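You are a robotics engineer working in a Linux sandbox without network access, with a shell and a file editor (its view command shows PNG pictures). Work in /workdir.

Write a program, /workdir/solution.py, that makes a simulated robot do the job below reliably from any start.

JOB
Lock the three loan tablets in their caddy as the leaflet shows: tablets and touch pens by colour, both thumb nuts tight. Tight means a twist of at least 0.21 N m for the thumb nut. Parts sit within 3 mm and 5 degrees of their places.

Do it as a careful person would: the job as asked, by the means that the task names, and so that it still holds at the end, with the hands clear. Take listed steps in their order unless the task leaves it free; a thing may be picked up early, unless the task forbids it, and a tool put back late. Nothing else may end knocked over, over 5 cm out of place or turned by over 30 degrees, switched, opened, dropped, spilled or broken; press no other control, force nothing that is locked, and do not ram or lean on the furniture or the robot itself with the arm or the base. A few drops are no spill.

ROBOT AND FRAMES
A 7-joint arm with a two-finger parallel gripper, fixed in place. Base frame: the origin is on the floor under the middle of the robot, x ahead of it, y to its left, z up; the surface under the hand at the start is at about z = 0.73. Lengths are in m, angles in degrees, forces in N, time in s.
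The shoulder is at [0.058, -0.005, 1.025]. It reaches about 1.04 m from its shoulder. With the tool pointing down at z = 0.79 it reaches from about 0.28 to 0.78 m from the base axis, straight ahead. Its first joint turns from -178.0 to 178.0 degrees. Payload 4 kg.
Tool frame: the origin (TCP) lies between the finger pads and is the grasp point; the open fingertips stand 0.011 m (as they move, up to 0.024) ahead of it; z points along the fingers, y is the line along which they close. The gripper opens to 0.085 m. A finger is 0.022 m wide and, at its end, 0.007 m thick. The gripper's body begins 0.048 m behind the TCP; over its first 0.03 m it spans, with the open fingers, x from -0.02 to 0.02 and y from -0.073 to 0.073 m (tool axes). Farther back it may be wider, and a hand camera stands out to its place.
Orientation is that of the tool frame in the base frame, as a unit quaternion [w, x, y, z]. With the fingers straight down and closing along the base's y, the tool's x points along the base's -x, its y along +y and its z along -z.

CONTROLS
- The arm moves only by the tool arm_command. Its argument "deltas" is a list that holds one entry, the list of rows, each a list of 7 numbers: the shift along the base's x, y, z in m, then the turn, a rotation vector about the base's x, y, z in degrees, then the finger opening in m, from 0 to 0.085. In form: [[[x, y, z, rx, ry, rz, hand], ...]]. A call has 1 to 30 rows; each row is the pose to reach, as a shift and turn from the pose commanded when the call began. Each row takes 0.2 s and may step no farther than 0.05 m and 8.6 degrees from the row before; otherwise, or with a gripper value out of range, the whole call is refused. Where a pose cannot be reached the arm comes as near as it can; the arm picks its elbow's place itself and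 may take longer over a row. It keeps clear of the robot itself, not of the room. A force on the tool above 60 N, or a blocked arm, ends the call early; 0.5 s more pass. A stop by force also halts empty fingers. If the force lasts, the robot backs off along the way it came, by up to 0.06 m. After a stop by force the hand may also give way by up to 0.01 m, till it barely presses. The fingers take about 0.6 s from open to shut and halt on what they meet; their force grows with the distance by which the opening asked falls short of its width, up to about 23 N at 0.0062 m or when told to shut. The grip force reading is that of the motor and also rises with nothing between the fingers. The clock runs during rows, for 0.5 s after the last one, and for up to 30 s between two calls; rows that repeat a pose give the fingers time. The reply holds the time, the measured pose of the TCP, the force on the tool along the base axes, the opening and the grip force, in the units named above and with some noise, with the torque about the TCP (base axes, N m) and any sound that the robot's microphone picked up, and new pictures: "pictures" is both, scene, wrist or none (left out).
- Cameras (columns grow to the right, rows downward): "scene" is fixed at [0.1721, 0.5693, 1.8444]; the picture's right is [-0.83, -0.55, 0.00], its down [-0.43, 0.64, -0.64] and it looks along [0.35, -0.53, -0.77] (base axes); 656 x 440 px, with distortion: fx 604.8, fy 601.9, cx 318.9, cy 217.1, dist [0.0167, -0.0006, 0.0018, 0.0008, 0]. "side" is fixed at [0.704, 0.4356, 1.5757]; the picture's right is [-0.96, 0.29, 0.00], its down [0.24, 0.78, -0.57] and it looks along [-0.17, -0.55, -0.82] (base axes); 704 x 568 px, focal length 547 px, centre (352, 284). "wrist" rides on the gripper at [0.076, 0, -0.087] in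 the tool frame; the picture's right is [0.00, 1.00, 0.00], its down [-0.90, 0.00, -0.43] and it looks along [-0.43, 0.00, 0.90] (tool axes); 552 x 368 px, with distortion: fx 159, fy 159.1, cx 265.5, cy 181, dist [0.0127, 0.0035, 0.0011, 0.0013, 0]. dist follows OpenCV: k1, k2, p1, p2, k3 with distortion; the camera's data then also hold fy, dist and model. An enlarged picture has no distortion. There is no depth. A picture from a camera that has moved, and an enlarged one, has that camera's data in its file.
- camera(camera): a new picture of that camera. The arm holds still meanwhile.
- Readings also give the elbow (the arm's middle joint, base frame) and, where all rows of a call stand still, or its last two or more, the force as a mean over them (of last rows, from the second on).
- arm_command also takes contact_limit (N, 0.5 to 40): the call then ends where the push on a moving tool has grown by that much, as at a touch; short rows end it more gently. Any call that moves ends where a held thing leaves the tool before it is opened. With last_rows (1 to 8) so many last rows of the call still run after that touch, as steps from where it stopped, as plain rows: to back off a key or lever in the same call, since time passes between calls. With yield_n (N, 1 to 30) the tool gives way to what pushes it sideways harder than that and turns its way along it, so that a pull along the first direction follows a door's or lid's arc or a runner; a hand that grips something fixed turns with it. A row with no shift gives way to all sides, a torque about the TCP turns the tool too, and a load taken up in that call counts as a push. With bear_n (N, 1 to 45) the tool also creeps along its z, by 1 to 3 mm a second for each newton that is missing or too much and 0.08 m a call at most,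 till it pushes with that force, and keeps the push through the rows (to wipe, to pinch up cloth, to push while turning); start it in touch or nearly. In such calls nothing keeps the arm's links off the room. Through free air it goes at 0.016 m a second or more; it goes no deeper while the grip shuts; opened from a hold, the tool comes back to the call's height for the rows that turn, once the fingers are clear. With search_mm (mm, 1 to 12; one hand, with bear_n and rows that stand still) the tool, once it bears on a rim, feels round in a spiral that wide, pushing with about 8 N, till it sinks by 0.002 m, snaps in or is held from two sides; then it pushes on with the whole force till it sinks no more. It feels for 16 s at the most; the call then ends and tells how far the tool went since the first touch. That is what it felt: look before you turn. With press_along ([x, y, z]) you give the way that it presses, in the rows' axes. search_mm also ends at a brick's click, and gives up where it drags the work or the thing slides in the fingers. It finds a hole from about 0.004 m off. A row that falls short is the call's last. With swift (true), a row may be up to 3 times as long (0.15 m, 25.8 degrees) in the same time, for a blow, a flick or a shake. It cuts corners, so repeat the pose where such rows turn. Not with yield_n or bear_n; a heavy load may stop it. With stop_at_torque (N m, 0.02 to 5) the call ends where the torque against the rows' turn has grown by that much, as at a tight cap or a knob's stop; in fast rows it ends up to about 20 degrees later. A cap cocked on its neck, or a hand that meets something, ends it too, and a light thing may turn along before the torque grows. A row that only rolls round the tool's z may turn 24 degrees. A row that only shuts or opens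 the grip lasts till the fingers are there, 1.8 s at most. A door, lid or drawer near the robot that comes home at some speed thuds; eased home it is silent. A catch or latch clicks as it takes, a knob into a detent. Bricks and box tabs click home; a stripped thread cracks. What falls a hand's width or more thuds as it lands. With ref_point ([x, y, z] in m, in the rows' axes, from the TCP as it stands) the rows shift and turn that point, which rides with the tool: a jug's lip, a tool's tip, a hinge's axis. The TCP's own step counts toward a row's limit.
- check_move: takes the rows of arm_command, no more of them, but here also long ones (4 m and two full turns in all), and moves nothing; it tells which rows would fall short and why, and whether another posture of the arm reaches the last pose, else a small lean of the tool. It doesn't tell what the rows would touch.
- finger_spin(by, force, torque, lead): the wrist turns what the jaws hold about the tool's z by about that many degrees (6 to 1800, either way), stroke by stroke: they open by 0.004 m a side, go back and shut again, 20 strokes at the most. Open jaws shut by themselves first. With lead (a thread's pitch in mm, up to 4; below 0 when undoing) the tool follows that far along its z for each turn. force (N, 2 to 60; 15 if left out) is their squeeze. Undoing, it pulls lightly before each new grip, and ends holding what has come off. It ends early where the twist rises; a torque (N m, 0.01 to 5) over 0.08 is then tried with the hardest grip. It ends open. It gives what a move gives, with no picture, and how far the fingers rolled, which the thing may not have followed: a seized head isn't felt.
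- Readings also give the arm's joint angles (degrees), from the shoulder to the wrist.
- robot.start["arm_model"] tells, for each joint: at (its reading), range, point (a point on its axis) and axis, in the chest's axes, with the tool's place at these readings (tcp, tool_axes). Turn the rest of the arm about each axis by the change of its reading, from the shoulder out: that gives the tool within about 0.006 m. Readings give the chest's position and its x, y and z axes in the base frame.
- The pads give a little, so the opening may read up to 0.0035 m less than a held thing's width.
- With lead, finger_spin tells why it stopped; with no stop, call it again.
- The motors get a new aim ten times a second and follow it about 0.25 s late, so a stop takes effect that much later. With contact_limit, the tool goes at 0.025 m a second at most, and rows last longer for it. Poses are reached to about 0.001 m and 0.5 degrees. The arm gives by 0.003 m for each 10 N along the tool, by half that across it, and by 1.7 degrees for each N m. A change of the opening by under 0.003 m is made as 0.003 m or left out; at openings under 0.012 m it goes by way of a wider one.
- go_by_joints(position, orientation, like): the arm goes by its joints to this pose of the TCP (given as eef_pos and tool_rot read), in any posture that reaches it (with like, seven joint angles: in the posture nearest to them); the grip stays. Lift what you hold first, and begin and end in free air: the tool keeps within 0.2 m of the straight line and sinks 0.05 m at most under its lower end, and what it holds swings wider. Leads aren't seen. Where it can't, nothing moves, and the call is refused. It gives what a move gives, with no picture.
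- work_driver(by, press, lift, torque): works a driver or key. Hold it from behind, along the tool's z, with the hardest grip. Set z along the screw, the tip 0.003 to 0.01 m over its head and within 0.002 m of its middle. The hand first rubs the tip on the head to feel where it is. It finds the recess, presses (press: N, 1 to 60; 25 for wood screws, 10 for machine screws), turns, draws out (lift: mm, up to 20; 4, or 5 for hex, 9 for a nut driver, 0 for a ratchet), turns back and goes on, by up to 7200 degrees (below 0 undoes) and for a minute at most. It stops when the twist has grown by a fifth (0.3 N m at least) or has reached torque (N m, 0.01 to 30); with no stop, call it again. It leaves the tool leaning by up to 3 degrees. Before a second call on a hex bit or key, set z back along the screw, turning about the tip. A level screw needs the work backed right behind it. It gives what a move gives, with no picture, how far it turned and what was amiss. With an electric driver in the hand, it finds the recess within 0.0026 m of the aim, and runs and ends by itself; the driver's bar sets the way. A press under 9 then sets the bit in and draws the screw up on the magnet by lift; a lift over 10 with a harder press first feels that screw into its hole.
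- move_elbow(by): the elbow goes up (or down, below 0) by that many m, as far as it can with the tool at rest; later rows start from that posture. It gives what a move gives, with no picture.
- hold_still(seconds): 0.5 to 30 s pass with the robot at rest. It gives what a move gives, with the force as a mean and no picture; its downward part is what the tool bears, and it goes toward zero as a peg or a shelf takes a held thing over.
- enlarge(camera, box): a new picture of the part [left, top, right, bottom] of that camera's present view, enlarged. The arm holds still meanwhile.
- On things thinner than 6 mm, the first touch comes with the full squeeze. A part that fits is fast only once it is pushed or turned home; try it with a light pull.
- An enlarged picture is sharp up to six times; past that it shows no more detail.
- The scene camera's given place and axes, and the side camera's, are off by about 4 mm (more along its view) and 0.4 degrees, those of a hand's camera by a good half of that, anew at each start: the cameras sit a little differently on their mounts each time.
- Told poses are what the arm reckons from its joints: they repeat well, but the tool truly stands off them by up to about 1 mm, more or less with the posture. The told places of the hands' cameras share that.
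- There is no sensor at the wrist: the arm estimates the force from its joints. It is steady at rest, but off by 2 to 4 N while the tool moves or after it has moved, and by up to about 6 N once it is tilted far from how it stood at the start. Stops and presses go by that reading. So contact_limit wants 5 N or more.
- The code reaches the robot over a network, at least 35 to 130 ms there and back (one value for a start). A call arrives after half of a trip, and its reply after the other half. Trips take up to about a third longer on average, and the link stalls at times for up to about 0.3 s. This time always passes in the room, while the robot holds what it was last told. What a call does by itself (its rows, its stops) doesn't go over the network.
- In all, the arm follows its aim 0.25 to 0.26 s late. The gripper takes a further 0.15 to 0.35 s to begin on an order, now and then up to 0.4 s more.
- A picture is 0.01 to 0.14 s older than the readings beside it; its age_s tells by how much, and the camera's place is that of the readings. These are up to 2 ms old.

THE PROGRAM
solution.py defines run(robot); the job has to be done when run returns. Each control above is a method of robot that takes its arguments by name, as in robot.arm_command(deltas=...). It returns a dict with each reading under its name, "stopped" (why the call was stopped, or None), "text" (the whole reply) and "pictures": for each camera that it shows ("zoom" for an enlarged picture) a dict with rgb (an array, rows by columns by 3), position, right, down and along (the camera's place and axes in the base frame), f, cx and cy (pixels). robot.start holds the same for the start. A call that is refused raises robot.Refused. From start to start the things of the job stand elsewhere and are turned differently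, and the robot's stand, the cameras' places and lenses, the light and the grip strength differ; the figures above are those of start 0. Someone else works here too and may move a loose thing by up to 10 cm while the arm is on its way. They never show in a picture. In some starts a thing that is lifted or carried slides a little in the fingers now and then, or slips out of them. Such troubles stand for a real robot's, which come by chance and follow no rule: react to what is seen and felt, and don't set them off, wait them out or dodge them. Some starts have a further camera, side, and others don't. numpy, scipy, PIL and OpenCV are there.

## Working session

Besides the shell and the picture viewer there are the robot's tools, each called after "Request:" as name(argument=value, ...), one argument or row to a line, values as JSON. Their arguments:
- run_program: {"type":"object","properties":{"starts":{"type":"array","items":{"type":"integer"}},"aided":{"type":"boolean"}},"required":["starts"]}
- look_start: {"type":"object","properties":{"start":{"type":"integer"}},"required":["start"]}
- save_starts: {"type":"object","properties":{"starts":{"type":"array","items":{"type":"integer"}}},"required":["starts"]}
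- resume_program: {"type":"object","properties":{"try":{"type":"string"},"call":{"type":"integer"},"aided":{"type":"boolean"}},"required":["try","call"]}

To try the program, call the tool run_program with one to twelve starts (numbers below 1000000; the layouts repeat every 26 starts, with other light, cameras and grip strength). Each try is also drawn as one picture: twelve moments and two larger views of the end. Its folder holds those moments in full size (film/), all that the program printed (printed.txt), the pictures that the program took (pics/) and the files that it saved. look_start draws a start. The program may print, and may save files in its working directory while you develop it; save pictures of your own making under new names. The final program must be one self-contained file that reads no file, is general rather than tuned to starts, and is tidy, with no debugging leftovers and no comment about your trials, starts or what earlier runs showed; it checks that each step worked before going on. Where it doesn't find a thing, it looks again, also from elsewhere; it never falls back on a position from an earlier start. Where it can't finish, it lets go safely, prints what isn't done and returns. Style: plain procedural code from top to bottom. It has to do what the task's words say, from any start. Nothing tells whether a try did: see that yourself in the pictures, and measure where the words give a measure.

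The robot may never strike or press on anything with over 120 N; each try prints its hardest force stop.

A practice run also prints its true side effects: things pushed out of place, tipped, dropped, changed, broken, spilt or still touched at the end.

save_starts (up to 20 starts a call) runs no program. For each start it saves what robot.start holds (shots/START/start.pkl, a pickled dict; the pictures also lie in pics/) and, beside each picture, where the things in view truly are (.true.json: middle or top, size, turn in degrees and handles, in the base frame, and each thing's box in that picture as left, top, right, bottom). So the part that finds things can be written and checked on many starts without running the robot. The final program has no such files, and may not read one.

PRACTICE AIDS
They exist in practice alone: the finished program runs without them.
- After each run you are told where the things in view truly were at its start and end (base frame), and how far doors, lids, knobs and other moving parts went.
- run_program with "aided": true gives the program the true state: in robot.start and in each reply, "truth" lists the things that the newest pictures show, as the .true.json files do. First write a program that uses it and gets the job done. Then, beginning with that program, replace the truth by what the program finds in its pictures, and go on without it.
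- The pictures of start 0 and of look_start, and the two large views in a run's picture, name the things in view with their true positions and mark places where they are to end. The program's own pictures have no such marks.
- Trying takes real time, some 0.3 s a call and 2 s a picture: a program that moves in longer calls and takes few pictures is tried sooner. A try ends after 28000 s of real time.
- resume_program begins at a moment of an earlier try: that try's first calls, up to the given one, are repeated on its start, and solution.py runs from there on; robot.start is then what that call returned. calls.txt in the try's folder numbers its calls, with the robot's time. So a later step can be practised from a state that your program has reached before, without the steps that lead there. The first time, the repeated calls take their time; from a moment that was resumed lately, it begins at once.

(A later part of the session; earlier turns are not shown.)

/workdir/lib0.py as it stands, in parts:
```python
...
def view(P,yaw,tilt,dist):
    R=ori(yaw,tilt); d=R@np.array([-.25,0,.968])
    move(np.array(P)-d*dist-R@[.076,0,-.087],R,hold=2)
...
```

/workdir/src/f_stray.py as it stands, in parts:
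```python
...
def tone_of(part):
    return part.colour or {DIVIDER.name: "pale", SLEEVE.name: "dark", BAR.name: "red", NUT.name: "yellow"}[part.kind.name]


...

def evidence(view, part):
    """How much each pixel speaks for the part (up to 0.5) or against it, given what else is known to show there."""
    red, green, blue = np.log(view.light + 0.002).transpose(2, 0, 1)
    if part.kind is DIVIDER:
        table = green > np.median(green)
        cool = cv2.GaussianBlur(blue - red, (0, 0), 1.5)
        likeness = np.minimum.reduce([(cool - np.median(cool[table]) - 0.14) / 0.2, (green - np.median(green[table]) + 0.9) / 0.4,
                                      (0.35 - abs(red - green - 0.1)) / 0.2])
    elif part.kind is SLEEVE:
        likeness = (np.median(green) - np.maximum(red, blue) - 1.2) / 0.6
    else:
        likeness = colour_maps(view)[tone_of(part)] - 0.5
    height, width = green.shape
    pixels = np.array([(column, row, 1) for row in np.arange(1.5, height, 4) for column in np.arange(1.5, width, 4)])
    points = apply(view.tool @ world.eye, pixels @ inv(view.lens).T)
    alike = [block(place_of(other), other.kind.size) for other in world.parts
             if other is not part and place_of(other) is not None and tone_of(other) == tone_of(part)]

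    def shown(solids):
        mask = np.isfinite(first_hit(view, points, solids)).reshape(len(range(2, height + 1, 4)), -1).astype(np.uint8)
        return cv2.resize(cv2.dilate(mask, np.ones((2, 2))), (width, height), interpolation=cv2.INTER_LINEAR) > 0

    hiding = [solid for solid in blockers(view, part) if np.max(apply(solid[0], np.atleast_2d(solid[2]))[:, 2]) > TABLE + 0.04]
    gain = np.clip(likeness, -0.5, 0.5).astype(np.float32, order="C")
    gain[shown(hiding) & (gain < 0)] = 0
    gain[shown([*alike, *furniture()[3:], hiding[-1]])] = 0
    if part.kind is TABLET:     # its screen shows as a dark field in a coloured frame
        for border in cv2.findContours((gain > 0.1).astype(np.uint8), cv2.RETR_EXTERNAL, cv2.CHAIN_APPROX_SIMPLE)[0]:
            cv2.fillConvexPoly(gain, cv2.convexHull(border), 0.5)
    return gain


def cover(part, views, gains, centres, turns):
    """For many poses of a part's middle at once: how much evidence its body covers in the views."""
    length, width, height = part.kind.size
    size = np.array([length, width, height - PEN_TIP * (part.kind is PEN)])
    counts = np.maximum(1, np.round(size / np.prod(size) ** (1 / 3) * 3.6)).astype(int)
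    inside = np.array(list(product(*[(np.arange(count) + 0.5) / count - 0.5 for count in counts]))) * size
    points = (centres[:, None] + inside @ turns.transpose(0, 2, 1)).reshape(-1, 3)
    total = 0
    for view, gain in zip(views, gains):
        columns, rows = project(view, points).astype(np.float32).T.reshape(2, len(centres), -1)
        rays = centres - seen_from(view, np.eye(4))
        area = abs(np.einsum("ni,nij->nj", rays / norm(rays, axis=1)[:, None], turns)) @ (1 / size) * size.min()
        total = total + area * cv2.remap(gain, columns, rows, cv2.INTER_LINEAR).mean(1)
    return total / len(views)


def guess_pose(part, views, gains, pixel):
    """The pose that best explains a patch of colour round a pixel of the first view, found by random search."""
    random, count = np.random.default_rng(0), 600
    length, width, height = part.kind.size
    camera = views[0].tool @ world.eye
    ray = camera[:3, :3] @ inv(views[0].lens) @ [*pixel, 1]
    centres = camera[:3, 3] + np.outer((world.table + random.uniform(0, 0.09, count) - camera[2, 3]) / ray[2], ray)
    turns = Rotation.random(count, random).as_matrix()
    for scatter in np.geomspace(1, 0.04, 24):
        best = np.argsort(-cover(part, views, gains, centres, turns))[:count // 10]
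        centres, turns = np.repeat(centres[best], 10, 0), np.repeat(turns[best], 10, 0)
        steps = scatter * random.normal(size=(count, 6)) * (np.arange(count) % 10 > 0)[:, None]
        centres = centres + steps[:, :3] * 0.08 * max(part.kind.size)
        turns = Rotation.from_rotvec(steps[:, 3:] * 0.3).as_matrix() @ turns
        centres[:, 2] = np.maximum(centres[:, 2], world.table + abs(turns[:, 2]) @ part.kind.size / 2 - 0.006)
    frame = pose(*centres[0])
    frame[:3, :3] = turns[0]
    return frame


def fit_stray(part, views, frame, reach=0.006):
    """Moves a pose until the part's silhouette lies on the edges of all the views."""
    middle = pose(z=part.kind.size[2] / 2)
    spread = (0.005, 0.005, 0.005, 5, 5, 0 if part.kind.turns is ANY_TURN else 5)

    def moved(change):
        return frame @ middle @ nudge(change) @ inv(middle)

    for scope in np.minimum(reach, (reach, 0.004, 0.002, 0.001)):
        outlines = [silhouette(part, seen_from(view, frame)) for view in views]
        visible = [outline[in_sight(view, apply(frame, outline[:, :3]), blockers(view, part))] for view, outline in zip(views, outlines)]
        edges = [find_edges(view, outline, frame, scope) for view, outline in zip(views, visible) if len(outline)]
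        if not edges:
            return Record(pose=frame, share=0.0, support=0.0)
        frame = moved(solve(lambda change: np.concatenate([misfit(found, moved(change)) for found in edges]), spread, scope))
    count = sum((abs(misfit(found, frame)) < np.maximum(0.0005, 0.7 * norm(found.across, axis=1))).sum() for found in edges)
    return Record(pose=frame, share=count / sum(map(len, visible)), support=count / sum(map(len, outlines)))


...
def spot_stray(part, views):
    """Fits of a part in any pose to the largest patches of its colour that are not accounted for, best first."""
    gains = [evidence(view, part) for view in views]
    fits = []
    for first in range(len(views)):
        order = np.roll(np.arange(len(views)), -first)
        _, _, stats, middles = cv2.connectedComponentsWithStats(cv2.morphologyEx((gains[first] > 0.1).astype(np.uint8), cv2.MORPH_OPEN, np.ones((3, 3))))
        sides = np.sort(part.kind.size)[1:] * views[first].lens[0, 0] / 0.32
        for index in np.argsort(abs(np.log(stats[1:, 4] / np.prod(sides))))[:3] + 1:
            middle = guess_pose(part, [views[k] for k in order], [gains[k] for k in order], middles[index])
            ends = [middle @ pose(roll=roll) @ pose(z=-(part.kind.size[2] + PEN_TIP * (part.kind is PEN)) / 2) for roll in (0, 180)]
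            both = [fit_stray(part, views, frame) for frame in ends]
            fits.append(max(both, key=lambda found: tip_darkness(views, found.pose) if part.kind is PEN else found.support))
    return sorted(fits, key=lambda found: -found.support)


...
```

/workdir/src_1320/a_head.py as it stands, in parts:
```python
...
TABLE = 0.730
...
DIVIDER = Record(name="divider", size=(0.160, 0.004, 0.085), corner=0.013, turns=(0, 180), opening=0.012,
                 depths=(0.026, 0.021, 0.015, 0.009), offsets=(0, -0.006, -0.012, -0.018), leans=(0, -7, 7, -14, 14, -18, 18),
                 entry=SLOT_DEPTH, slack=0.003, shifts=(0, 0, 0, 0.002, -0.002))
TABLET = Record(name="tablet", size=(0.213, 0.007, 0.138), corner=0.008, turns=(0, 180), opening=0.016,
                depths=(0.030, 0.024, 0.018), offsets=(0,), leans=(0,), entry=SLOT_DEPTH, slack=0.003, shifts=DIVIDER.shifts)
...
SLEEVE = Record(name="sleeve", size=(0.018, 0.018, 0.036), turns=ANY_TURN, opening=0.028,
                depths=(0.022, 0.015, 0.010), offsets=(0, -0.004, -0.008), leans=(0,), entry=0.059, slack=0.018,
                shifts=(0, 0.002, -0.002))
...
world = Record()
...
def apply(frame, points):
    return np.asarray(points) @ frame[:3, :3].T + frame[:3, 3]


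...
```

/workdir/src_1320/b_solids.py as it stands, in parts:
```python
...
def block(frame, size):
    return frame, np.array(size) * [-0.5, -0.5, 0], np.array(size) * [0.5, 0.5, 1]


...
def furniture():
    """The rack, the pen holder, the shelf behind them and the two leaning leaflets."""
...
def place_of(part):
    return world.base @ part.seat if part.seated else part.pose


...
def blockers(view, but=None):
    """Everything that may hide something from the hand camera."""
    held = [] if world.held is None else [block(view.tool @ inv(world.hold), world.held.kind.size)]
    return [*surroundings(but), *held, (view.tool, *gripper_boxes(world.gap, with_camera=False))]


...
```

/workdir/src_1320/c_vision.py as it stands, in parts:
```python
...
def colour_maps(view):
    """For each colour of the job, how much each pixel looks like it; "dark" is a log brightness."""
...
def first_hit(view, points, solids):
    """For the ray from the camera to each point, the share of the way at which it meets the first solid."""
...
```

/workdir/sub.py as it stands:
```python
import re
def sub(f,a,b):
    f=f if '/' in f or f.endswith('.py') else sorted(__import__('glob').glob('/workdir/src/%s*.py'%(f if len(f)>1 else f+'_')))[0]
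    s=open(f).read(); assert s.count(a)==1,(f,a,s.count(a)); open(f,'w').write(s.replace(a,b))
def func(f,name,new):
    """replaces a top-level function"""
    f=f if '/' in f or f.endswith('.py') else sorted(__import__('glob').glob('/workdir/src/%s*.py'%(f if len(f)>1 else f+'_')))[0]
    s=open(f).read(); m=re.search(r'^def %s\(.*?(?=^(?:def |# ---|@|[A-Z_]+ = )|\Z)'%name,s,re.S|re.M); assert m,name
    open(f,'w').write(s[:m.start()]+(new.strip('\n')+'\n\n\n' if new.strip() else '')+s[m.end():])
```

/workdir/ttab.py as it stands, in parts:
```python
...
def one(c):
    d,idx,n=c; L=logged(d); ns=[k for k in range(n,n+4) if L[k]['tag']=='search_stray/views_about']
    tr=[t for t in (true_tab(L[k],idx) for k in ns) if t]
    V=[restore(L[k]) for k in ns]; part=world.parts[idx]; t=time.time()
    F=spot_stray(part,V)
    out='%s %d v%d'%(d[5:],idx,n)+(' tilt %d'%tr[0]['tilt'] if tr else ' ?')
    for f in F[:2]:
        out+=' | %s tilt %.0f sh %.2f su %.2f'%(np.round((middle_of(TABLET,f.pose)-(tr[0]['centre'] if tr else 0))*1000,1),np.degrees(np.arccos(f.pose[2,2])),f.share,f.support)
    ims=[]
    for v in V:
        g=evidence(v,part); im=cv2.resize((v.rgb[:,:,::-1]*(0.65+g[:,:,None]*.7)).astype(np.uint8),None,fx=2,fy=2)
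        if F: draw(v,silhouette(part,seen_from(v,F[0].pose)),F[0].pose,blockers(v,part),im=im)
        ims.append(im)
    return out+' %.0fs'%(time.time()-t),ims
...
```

```bash
cd /workdir && export OMP_NUM_THREADS=1 OPENBLAS_NUM_THREADS=1; python3 tstray.py 038 > /tmp/stray_old.txt; cat > p.py <<'EOF'
from sub import *
func('f_stray','evidence','''
def evidence(view, part):
    """For each pixel, how much it speaks for the part (up to 0.5) or against it, and from what depth on known things hide it."""
    red, green, blue = np.log(view.light + 0.002).transpose(2, 0, 1)
    if part.kind is DIVIDER:
        table = green > np.median(green)
        cool = cv2.GaussianBlur(blue - red, (0, 0), 1.5)
        likeness = np.minimum.reduce([(cool - np.median(cool[table]) - 0.14) / 0.2, (green - np.median(green[table]) + 0.9) / 0.4,
                                      (0.35 - abs(red - green - 0.1)) / 0.2])
    elif part.kind is SLEEVE:
        likeness = (np.median(green) - np.maximum(red, blue) - 1.2) / 0.6
    else:
        likeness = colour_maps(view)[tone_of(part)] - 0.5
    height, width = green.shape
    columns, rows = np.arange(1.5, width, 4), np.arange(1.5, height, 4)
    points = apply(view.tool @ world.eye, np.array([(column, row, 1) for row in rows for column in columns]) @ inv(view.lens).T)

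    def depth_of(solids):
        depths = np.minimum(first_hit(view, points, solids), 9).reshape(len(rows), -1).astype(np.float32)
        return cv2.resize(cv2.erode(depths, np.ones((3, 3))), (width, height), interpolation=cv2.INTER_NEAREST)

    hiding = [solid for solid in blockers(view, part) if np.max(apply(solid[0], np.atleast_2d(solid[2]))[:, 2]) > TABLE + 0.04]
    alike = [block(place_of(other), other.kind.size) for other in world.parts
             if other is not part and place_of(other) is not None and tone_of(other) == tone_of(part)]
    gain = np.clip(likeness, -0.5, 0.5).astype(np.float32, order="C")
    gain[depth_of([*alike, *furniture()[3:], hiding[-1]]) < 9] = 0
    if part.kind is TABLET:     # its screen shows as a dark field in a coloured frame
        for border in cv2.findContours((gain > 0.1).astype(np.uint8), cv2.RETR_EXTERNAL, cv2.CHAIN_APPROX_SIMPLE)[0]:
            cv2.fillConvexPoly(gain, cv2.convexHull(border), 0.5)
    return np.dstack([gain, depth_of(hiding)])
''')
sub('f_stray','''        total = total + area * cv2.remap(gain, columns, rows, cv2.INTER_LINEAR).mean(1)
''','''        gains, depths = cv2.remap(proof, columns, rows, cv2.INTER_LINEAR).transpose(2, 0, 1)
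        hidden = apply(inv(view.tool @ world.eye), points)[:, 2].reshape(depths.shape) > depths
        total = total + area * np.where(hidden & (gains < 0), 0, gains).mean(1)
''')
s=open('src/f_stray.py').read()
s=s.replace('def cover(part, views, gains,','def cover(part, views, proofs,').replace('for view, gain in zip(views, gains)','for view, proof in zip(views, proofs)')
s=s.replace('def guess_pose(part, views, gains,','def guess_pose(part, views, proofs,').replace('cover(part, views, gains,','cover(part, views, proofs,')
s=s.replace('gains = [evidence(view, part) for view in views]','proofs = [evidence(view, part) for view in views]').replace('(gains[first] > 0.1)','(proofs[first][..., 0] > 0.1)').replace('[gains[k] for k in order]','[proofs[k] for k in order]')
open('src/f_stray.py','w').write(s)
EOF
python3 p.py; sed -i 's/g=evidence(v,part);/g=evidence(v,part)[...,0];/' ttab.py tstray.py; python3 ttab.py all; python3 tstray.py 038 > /tmp/stray_new.txt; paste -d'\n' /tmp/stray_old.txt /tmp/stray_new.txt | cut -c1-100 | awk 'NR%2==1{a=$0;next}{print a " ## " substr($0,index($0,"|"))}' | sed 's/| \[[^]]*\] tilt [0-9]* sh [0-9.]* su [0-9.]* \(.*\)##/& /' | cut -c1-200 | head -70
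```

```text
066_start0 6 v66 tilt 90 | [ 0.9  1.  -1.3] tilt 89 sh 0.73 su 0.60 | [ 0.9  1.  -1.2] tilt 91 sh 0.72 su 0.60 8s
066_start1 5 v45 tilt 96 | [ 2.1  1.5 -0.1] tilt 81 sh 0.67 su 0.55 | [ 2.1  1.5 -0.1] tilt 99 sh 0.66 su 0.55 11s
066_start10 4 v35 tilt 12 | [ 28.4  -4.7 -23.6] tilt 146 sh 0.20 su 0.08 | [ 29.5  -4.8 -25.9] tilt 36 sh 0.19 su 0.08 9s
066_start13 4 v33 tilt 13 | [  2.8 -21.6 -10.3] tilt 147 sh 0.29 su 0.19 | [  7.7 -21.4  -9.3] tilt 147 sh 0.26 su 0.17 8s
066_start18 4 v36 tilt 11 | [ 15.4   2.  -10.2] tilt 9 sh 0.44 su 0.19 | [ 36.9   4.8 -36.3] tilt 9 sh 0.36 su 0.13 9s
066_start18 5 v75 tilt 15 | [ 0.2 -1.6  0.7] tilt 165 sh 0.87 su 0.57 | [ 0.2 -1.6  0.7] tilt 15 sh 0.87 su 0.56 12s
066_start18 6 v115 tilt 18 | [-0.3 -1.1  2.3] tilt 18 sh 0.78 su 0.47 | [-0.3 -1.1  2.3] tilt 162 sh 0.78 su 0.47 8s
066_start2 6 v51 tilt 83 | [ 0.5  0.9 -1.3] tilt 96 sh 0.66 su 0.57 | [ 3.6 -0.3 -1.4] tilt 84 sh 0.61 su 0.53 8s
066_start6 5 v48 tilt 28 | [ 1.7  0.4 -0.2] tilt 153 sh 0.69 su 0.38 | [ 1.9  0.2 -0.3] tilt 153 sh 0.68 su 0.37 6s
066_start8 4 v37 tilt 90 | [-0.3  1.7 -0.8] tilt 89 sh 0.79 su 0.59 | [-0.3  1.8 -0.7] tilt 89 sh 0.77 su 0.58 7s
038_start1 divider tilt 90: | [ 0.   1.2 -0.8] tilt 88 sh 0.84 su 0.66 | [ -15.7 -389.2    6.3] tilt ##  | [ 0.   1.2 -0.7] tilt 88 sh 0.85 su 0.66 | [ -15.6 -389.1    6.4] tilt
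038_start1 touch pen tilt 6: | [ 0.6  1.1 -1.1] tilt 6 sh 0.83 su 0.40 | [-377.   243.3  -47.3] tilt ##  | [ 0.6  1.1 -1.1] tilt 6 sh 0.85 su 0.40 | [-317.6  239.     6.9] tilt
038_start1 sleeve tilt 0: | [-0.1  0.6 -0.5] tilt 179 sh 0.97 su 0.97 | [-96.1 323.2 -12.4] tilt 139 ##  | [-0.1  0.6 -0.5] tilt 179 sh 0.97 su 0.97 | [-96.1 323.2 -12.4] tilt 139
038_start1 thumb nut tilt 180: | [ 1.9  1.1 -4.3] tilt 40 sh 0.78 su 0.78 | [ 188.3 -180.6   20.9] t ##  | [ 1.9  1.1 -4.3] tilt 40 sh 0.78 su 0.78 | [ 188.3 -180.6   20.9] t
038_start11 divider tilt 90: | [0.  0.6 0.1] tilt 90 sh 0.94 su 0.73 | [ 32.1 275.   32.7] tilt 62 s ##  | [0.  0.6 0.1] tilt 90 sh 0.93 su 0.73 | [ -93.  -350.5    2. ] tilt 9
038_start11 touch pen tilt 3: | [ 0.9 -0.1 13.5] tilt 178 sh 0.69 su 0.42 | [  38.7 -328.5  -15.9] t ##  | [ 1.  -0.1 13.6] tilt 178 sh 0.70 su 0.42 | [  48.5 -329.3  -23. ] t
038_start11 thumb nut tilt 180: | [ 0.8  1.1 -0. ] tilt 177 sh 0.89 su 0.89 | [-237.1 -239.2   17.7] ##  | [ 0.8  1.1 -0. ] tilt 177 sh 0.89 su 0.89 | [-243.  -233.8   16.3]
038_start12 tablet tilt 0: | [ 0.7  0.5 20.4] tilt 180 sh 0.70 su 0.50 | [-241.3  432.6  -47.8] tilt ##  | [ 0.6  0.5 20.4] tilt 180 sh 0.69 su 0.49 | [ 0.6  0.5 20.4] tilt 0 sh 
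038_start12 touch pen tilt 13: | [ 0.2  1.1 -1.8] tilt 13 sh 0.80 su 0.46 3s ##  | [ 0.2  1.1 -1.7] tilt 13 sh 0.82 su 0.47 2s
038_start12 sleeve tilt 0: | [ 0.2 -0.1 -0.5] tilt 0 sh 1.00 su 1.00 | [-66.3 120.3  14.5] tilt 90 s ##  | [ 0.2 -0.1 -0.5] tilt 0 sh 1.00 su 1.00 | [-66.1 120.2  14.4] tilt 91 s
038_start13 divider tilt 90: | [ 0.   0.7 -1.2] tilt 89 sh 0.97 su 0.78 | [-453.8   43.4  -29.7] til ##  | [ 0.1  0.7 -1.2] tilt 89 sh 0.97 su 0.78 | [-453.8   42.6  -29.8] til
038_start13 touch pen tilt 3: | [ 0.6  1.2 -1.2] tilt 3 sh 0.56 su 0.38 | [-138.5 -321.9  -44.3] til ##  | [ 2.8  1.3 -3.3] tilt 3 sh 0.63 su 0.41 | [-146.5 -265.9   -5.4] til
038_start13 sleeve tilt 0: | [ 0.2  0.7 -1.2] tilt 1 sh 0.80 su 0.72 | [-248.   229.9   -4.5] tilt 1 ##  | [ 0.2  0.7 -1. ] tilt 1 sh 0.81 su 0.73 | [-253.8  241.1  -12.1] tilt 1
038_start13 thumb nut tilt 90: | [-270.1 -251.4    4.1] tilt 131 sh 0.51 su 0.25 | [  9.6  -6.6 -11. ##  | [-269.8 -252.     3.7] tilt 132 sh 0.52 su 0.25 | [ 11.3  -3.2 -13.
038_start2 tablet tilt 0: | [ 0.5 -0.2 -0.2] tilt 179 sh 0.88 su 0.57 | [  7.6 -56.5 -10.4] tilt 25  ##  | [ 0.7 -1.1 -0.2] tilt 1 sh 0.87 su 0.56 | [ 0.7 -0.7 -0.2] tilt 179 sh 0
038_start2 touch pen tilt 9: | [ 0.9  1.1 -0.3] tilt 9 sh 0.77 su 0.61 | [-325.3  302.2  -57.4] tilt ##  | [ 0.9  1.1 -0.3] tilt 9 sh 0.76 su 0.61 | [-310.8  292.5  -39.2] tilt
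038_start2 sleeve tilt 90: | [0.6 0.8 0.2] tilt 89 sh 0.76 su 0.76 | [-106.4  250.8    2.6] tilt 96  ##  | [0.6 0.8 0.2] tilt 89 sh 0.76 su 0.76 | [-106.4  250.8    2.6] tilt 96 
038_start2 thumb nut tilt 0: | [2.1 0.3 1.2] tilt 39 sh 0.82 su 0.82 | [  66.1 -206.8   21.2] tilt 4 ##  | [2.1 0.3 1.2] tilt 39 sh 0.82 su 0.82 | [  66.1 -206.8   21.2] tilt 4
038_start4 divider tilt 90: | [-0.  -1.2 -1.1] tilt 88 sh 0.92 su 0.75 | [-228.   238.5   47.6] tilt ##  | [-0.1 -1.1 -1.1] tilt 88 sh 0.92 su 0.75 | [-456.1  -19.8  -22.6] tilt
038_start4 touch pen tilt 7: | [0.6 0.2 6.4] tilt 6 sh 0.51 su 0.30 | [ -10.7 -169.2  -15.9] tilt 88 ##  | [ 1.3  0.4 -0.9] tilt 7 sh 0.51 su 0.28 3s
038_start4 sleeve tilt 0: | [  75.3 -250.6    9.7] tilt 88 sh 0.52 su 0.40 | [ 84.9 310.3  -3.3] til ##  | [ 115.1 -253.1    5.7] tilt 114 sh 0.43 su 0.22 | [ 80.7 291.3  18. ] ti
038_start4 thumb nut tilt 0: | [ 0.2 -0.3  3. ] tilt 174 sh 0.73 su 0.73 | [  75.9 -274.7   13.2] ti ##  | [ 0.2 -0.3  3. ] tilt 174 sh 0.73 su 0.73 | [  75.9 -274.7   13.2] ti
038_start5 tablet tilt 0: | [-0.1  1.7 -1. ] tilt 0 sh 0.80 su 0.41 | [-0.1  1.7 -1. ] tilt 180 sh 0 ##  | [-0.2  1.8 -1. ] tilt 179 sh 0.79 su 0.45 | [-0.3  1.9 -1. ] tilt 1 sh 0
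038_start5 touch pen tilt 3: | [-0.6  1.1 -1.3] tilt 3 sh 0.72 su 0.43 | [  13.7 -220.5    5.5] tilt ##  | [-0.5  1.2 -1.3] tilt 3 sh 0.72 su 0.44 | [ -91.  -206.4  -28.9] tilt
038_start5 sleeve tilt 0: | [ 0.   1.1 -1.2] tilt 180 sh 0.99 su 0.99 | [ 162.  -323.6   19.4] tilt  ##  | [ 0.   1.1 -1.2] tilt 180 sh 0.98 su 0.98 | [ 127.5 -268.7   -6. ] tilt 
038_start6 divider tilt 90: | [-0.2  1.6 -0.9] tilt 90 sh 0.96 su 0.83 | [ 58.9 223.7  -5.3] tilt 91 ##  | [-0.2  1.6 -0.9] tilt 90 sh 0.96 su 0.83 | [-400.     2.1   18.2] tilt
038_start6 touch pen tilt 0: | [ 0.3  1.1 13.1] tilt 180 sh 0.89 su 0.55 | [ -12.1 -171.   -11.8] ti ##  | [ 0.3  1.2 13. ] tilt 180 sh 0.88 su 0.54 3s
038_start6 thumb nut tilt 0: | [ 0.5  1.8 -1.3] tilt 3 sh 0.84 su 0.84 | [  30.2 -317.2   14.9] tilt ##  | [ 0.5  1.8 -1.3] tilt 3 sh 0.84 su 0.84 | [  32.7 -310.7   10. ] tilt
038_start7 tablet tilt 0: | [ 21.9 -14.7  15.6] tilt 25 sh 0.48 su 0.32 | [ 23.4 -24.5  10.9] tilt 1 ##  | [-1.5  0.1 -0.2] tilt 0 sh 0.93 su 0.56 | [-1.4 -0.  -0.2] tilt 180 sh 0
038_start7 touch pen tilt 6: | [-1.6 -0.  -5.3] tilt 6 sh 0.66 su 0.39 | [  79.5 -323.4  -19.7] tilt ##  | [-1.5 -0.1 -5. ] tilt 5 sh 0.65 su 0.39 | [  78.2 -324.8  -21.6] tilt
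038_start7 sleeve tilt 0: | [-0.3  0.8 -1.1] tilt 180 sh 0.87 su 0.87 | [-409.7  180.9   -9.7] tilt  ##  | [-0.3  0.8 -1. ] tilt 0 sh 0.87 su 0.87 | [-409.7  180.9   -9.7] tilt 85
038_start7 thumb nut tilt 0: | [-0.3  0.5  2.9] tilt 177 sh 0.86 su 0.86 | [ 207.  -174.5   20.4] ti ##  | [-0.3  0.5  2.9] tilt 177 sh 0.86 su 0.86 | [ 207.  -174.5   20.4] ti
038_start8 divider tilt 76: | [0.3 1.1 0. ] tilt 76 sh 0.72 su 0.54 | [-445.6   27.9  -20.3] tilt 67 ##  | [0.3 1.1 0. ] tilt 76 sh 0.72 su 0.54 | [-437.9   30.3   -8.9] tilt 45
038_start8 touch pen tilt 90: | [-0.1  1.2 -3.8] tilt 88 sh 0.64 su 0.20 3s ##  | [0.3 1.2 2.3] tilt 78 sh 0.61 su 0.19 3s
038_start8 sleeve tilt 0: | [ 0.7  0.9 -0.6] tilt 0 sh 0.90 su 0.90 | [-176.6  202.8   16.9] tilt 10 ##  | [ 0.7  0.9 -0.7] tilt 0 sh 0.90 su 0.90 | [-176.5  202.9   17. ] tilt 79
038_start9 divider tilt 90: | [-0.4  0.1 -1.3] tilt 90 sh 0.97 su 0.81 | [-403.7   25.2  -12.8] tilt ##  | [-0.3  0.1 -1.3] tilt 90 sh 0.96 su 0.81 | [ -60.  -432.4   34.6] tilt
038_start9 touch pen tilt 5: | [-0.1 -0.3 -1.2] tilt 5 sh 0.89 su 0.66 | [-321.7  300.9  -47.7] tilt ##  | [-0.1 -0.3 -1.2] tilt 5 sh 0.88 su 0.65 | [-322.4  301.1  -47.9] tilt
038_start9 sleeve tilt 0: | [-0.   0.  -0.9] tilt 179 sh 0.81 su 0.76 | [-254.3  244.4  -10.8] tilt  ##  | [-0.  0. -1.] tilt 1 sh 0.81 su 0.76 | [-258.5  243.   -16.1] tilt 104 s
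038_start9 thumb nut tilt 180: | [ 0.3  0.4 -0.7] tilt 179 sh 0.95 su 0.95 | [  72.9 -228.5   15.9]  ##  | [ 0.3  0.4 -0.7] tilt 179 sh 0.95 su 0.95 | [  72.9 -228.5   15.9] 
```

```bash
cd /workdir && export OMP_NUM_THREADS=1 OPENBLAS_NUM_THREADS=1; python3 ttab.py 2,3,4
```

```text
066_start10 4 v35 tilt 12 | [ 28.4  -4.7 -23.6] tilt 146 sh 0.20 su 0.08 | [ 29.5  -4.8 -25.9] tilt 36 sh 0.19 su 0.08 9s
066_start13 4 v33 tilt 13 | [  2.8 -21.6 -10.3] tilt 147 sh 0.29 su 0.19 | [  7.7 -21.4  -9.3] tilt 147 sh 0.26 su 0.17 9s
066_start18 4 v36 tilt 11 | [ 15.4   2.  -10.2] tilt 9 sh 0.44 su 0.19 | [ 36.9   4.8 -36.3] tilt 9 sh 0.36 su 0.13 8s
```

View /workdir/pics/t.png

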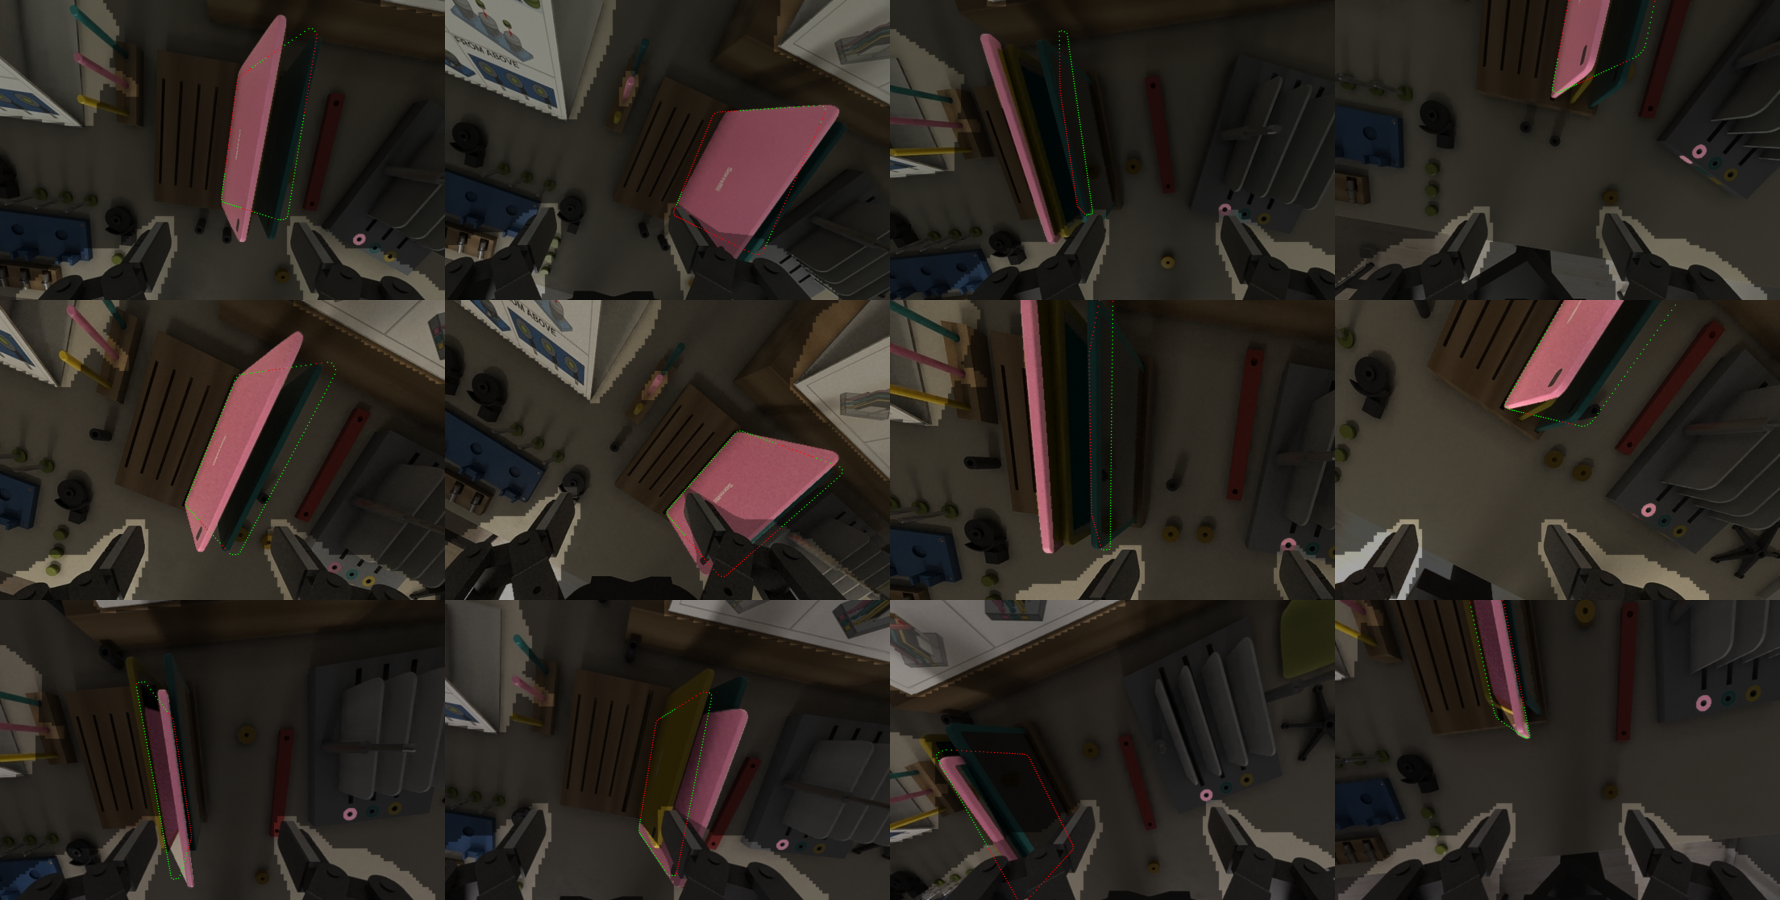

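```bash
cd /workdir && export OMP_NUM_THREADS=1 OPENBLAS_NUM_THREADS=1; cat > p.py <<'EOF'
from sub import *
sub('f_stray','''        hidden = apply(inv(view.tool @ world.eye), points)[:, 2].reshape(depths.shape) > depths
        total = total + area * np.where(hidden & (gains < 0), 0, gains).mean(1)
''','''        seen = apply(inv(view.tool @ world.eye), points)[:, 2].reshape(depths.shape) < depths
        total = total + area * (gains * seen).mean(1)
''')
EOF
python3 p.py; python3 ttab.py all;  python3 tstray.py 038 > /tmp/stray_new.txt; paste -d'\n' /tmp/stray_old.txt /tmp/stray_new.txt | awk -F'|' 'NR%2==1{a=$1 $2;next}{print a " ## " $2}' | cut -c1-200 | awk '{split($0,p,"##"); n=split(p[1],a," su "); split(p[2],b," su "); d=a[2]-b[2]; if (d>0.06||d<-0.06) print}'
```

```text
066_start0 6 v66 tilt 90 | [ 0.9  1.  -1.3] tilt 89 sh 0.75 su 0.62 | [ 0.9  1.  -1.3] tilt 89 sh 0.72 su 0.60 8s
066_start1 5 v45 tilt 96 | [ 2.1  1.5 -0.1] tilt 99 sh 0.67 su 0.55 | [ 2.1  1.5 -0.1] tilt 99 sh 0.66 su 0.55 9s
066_start10 4 v35 tilt 12 | [ 0.7 -0.2  0.4] tilt 168 sh 0.87 su 0.56 | [ 0.6 -0.3  0.4] tilt 168 sh 0.87 su 0.56 7s
066_start13 4 v33 tilt 13 | [1.3 0.5 0.1] tilt 12 sh 0.87 su 0.60 | [1.3 0.5 0.1] tilt 12 sh 0.86 su 0.58 7s
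066_start18 4 v36 tilt 11 | [13.6 -3.6 15.8] tilt 172 sh 0.51 su 0.23 | [12.5 -2.6 15.7] tilt 8 sh 0.48 su 0.21 9s
066_start18 5 v75 tilt 15 | [ 0.2 -1.6  0.7] tilt 165 sh 0.87 su 0.56 | [ 0.1 -1.6  0.7] tilt 165 sh 0.87 su 0.56 15s
066_start18 6 v115 tilt 18 | [-0.3 -1.1  2.2] tilt 18 sh 0.77 su 0.46 | [-0.3 -1.1  2.2] tilt 162 sh 0.77 su 0.46 9s
066_start2 6 v51 tilt 83 | [ 0.6  0.9 -1.3] tilt 96 sh 0.66 su 0.58 | [ 3.7 -0.2 -1.4] tilt 96 sh 0.61 su 0.53 10s
066_start6 5 v48 tilt 28 | [ 1.9 -6.3 10.9] tilt 28 sh 0.49 su 0.31 | [ 1.9 -6.3 10.9] tilt 28 sh 0.49 su 0.31 7s
066_start8 4 v37 tilt 90 | [-0.2  1.8 -0.8] tilt 89 sh 0.78 su 0.58 | [-0.3  1.7 -0.8] tilt 91 sh 0.77 su 0.58 7s
038_start4 sleeve tilt 0:  [  75.3 -250.6    9.7] tilt 88 sh 0.52 su 0.40  ##  [ 109.5 -200.9    4.2] tilt 89 sh 0.58 su 0.19 
038_start7 tablet tilt 0:  [ 21.9 -14.7  15.6] tilt 25 sh 0.48 su 0.32  ##  [-1.4  0.  -0.2] tilt 180 sh 0.94 su 0.56 
```

```bash
cd /workdir && export OMP_NUM_THREADS=1 OPENBLAS_NUM_THREADS=1; cat > p.py <<'EOF'
from sub import *
sub('f_stray','''def fit_stray(part, views, frame, reach=0.006):''','''def fit_stray(part, views, frame, reach=0.02):''')
sub('f_stray','''    for scope in np.minimum(reach, (reach, 0.004, 0.002, 0.001)):
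''','''    for scope in np.minimum(reach, (0.018, 0.01) * (part.kind is TABLET) + (0.006, 0.004, 0.002, 0.001)):
''')
EOF
python3 p.py; python3 ttab.py all
```

```text
066_start0 6 v66 tilt 90 | [ 0.9  1.1 -1.2] tilt 91 sh 0.73 su 0.60 | [ 0.9  1.  -1.3] tilt 89 sh 0.72 su 0.60 9s
066_start1 5 v45 tilt 96 | [ 2.1  1.5 -0.1] tilt 81 sh 0.67 su 0.55 | [ 2.1  1.5 -0.1] tilt 81 sh 0.67 su 0.55 17s
066_start10 4 v35 tilt 12 | [ 0.7 -0.2  0.4] tilt 12 sh 0.87 su 0.56 | [ 0.6 -0.3  0.4] tilt 168 sh 0.87 su 0.56 10s
066_start13 4 v33 tilt 13 | [1.4 0.5 0.1] tilt 12 sh 0.87 su 0.59 | [1.4 0.5 0.1] tilt 12 sh 0.86 su 0.59 12s
066_start18 4 v36 tilt 11 | [13.7 -3.7 15.9] tilt 172 sh 0.51 su 0.23 | [13.7 -3.6 15.9] tilt 172 sh 0.51 su 0.22 13s
066_start18 5 v75 tilt 15 | [ 0.1 -1.6  0.7] tilt 15 sh 0.87 su 0.56 | [ 0.2 -1.6  0.7] tilt 15 sh 0.87 su 0.56 17s
066_start18 6 v115 tilt 18 | [-0.3 -1.1  2.2] tilt 18 sh 0.77 su 0.46 | [-0.3 -1.1  2.2] tilt 162 sh 0.77 su 0.46 14s
066_start2 6 v51 tilt 83 | [ 3.7 -0.3 -1.4] tilt 96 sh 0.60 su 0.52 | [ 3.7 -0.3 -1.4] tilt 96 sh 0.60 su 0.52 13s
066_start6 5 v48 tilt 28 | [ 1.8  0.2 -0.3] tilt 153 sh 0.59 su 0.38 | [ 1.8  0.2 -0.3] tilt 153 sh 0.59 su 0.38 8s
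066_start8 4 v37 tilt 90 | [-0.2  1.8 -0.7] tilt 91 sh 0.77 su 0.58 | [-0.2  1.8 -0.7] tilt 91 sh 0.77 su 0.58 9s
```

```bash
cd /workdir && export OMP_NUM_THREADS=1 OPENBLAS_NUM_THREADS=1; grep -n "\.fell" src/*.py | cut -c1-170; cat rs.py x.py; sed -n 1,60p tplan.py
```

```text
src/f_stray.py:201:    if found is not None and part.fell is not None and upright(found):
src/f_stray.py:207:        middle = origin if part.fell is None else part.fell
src/g_steps.py:130:    world.held, world.tried, part.fell = part, [], None
src/g_steps.py:270:    part.fell = frame[:3, 3]
src/g_tumbled.py:71:    part.pose, part.fell = world.rack @ pose(0, RACK_DIVIDERS[0], RACK_FLOOR), None
src/h_run.py:22:        world.held, part.fell = None, world.tool[:3, 3]

# ---- resuming from a logged state (development only)
def resume_state(robot, folder, call):
    begin(robot)
    entry = [l for l in pickle.load(open('/workdir/runs/%s/log.pkl' % folder, 'rb')) if l['call'] <= call][-1]
    world.eye, world.base, world.rack, world.table = [entry[k] for k in ('eye', 'base', 'rack', 'table')]
    for p, (ps, st) in zip(world.parts, entry['parts']): p.pose, p.seated = ps, st
    world.truth = entry['truth']
def _run(robot):
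    def when(spec):
        folder, call, _ = spec.split(':')
        return float(open('/workdir/runs/%s/calls.txt' % folder).read().split('\n')[int(call) - 1].split()[1])
    folder, call, index = min(RESUMES, key=lambda spec: abs(when(spec) - robot.start['clock'])).split(':'); call, index = int(call), int(index)
    resume_state(robot, folder, call)
    part = world.parts[index]
    if part.pose is None:
        part.pose = [l['parts'][index][0] for l in pickle.load(open('/workdir/runs/%s/log.pkl' % folder, 'rb')) if l['parts'][index][0] is not None and l['call'] <= call][-1]
    part.fell = world.tool[:3, 3]
    install(part)
    print('installed', robot.n)
from off import *
import json
from multiprocessing import Pool
def layout(i):
    T={}
    for f in glob.glob(f'shots/{i}/pics/*.true.json'):
        for t in json.load(open(f))['things']: T[(t['name'],tuple(t['centre']))]=t
    T=list(T.values()); reset(); g,tb,tr=truth_frames(T)
    if len(g('loan tablet'))!=3: print(i,'tablets',len(g('loan tablet')))
    world.base,world.rack=tb,tr
    for p,r in zip(parts_of(DIVIDER),RACK_DIVIDERS): p.pose=tr@pose(0,r,RACK_FLOOR)
    for p in parts_of(TABLET): p.pose=tr@pose(0,dict(pink=.0325,yellow=0,teal=-.0325)[p.colour],RACK_FLOOR)
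    for p in parts_of(PEN): p.pose=tr@pose(*RACK_PENS[dict(yellow=0,pink=1,teal=2)[p.colour]],RACK_FLOOR)
    for k,n in ((SLEEVE,'spacer sleeve'),(BAR,'lock bar'),(NUT,'thumb nut')):
        for p,t in zip(parts_of(k),g(n)): p.pose=pose(*t['centre'][:2],.73,t['yaw'])
def one(i):
    layout(i); out='%2d '%i; t=time.time()
    for p in world.parts:
        if p.pose is None: out+=' ??'; continue
        try:
            gr=choose_grip(p,p.pose); c=gr.choice
            out+=' %s%d,%d,%d%s:%.1f'%(p.kind.name[0] if p.kind not in (PEN,NUT) else p.kind.name[6].upper(),c[0],c[1]*1000,c[2]*1000,',L%d'%c[3] if c[3] else '',gr.ease)
        except AttributeError as e: out+=' FAIL('+p.kind.name+')'
        p.seated=True
    return out+' %.0fs'%(time.time()-t)
if __name__=='__main__':
    with Pool(4) as P:
        for o in P.map(one,[int(a) for a in sys.argv[1:]] or range(26)): print(o)
```

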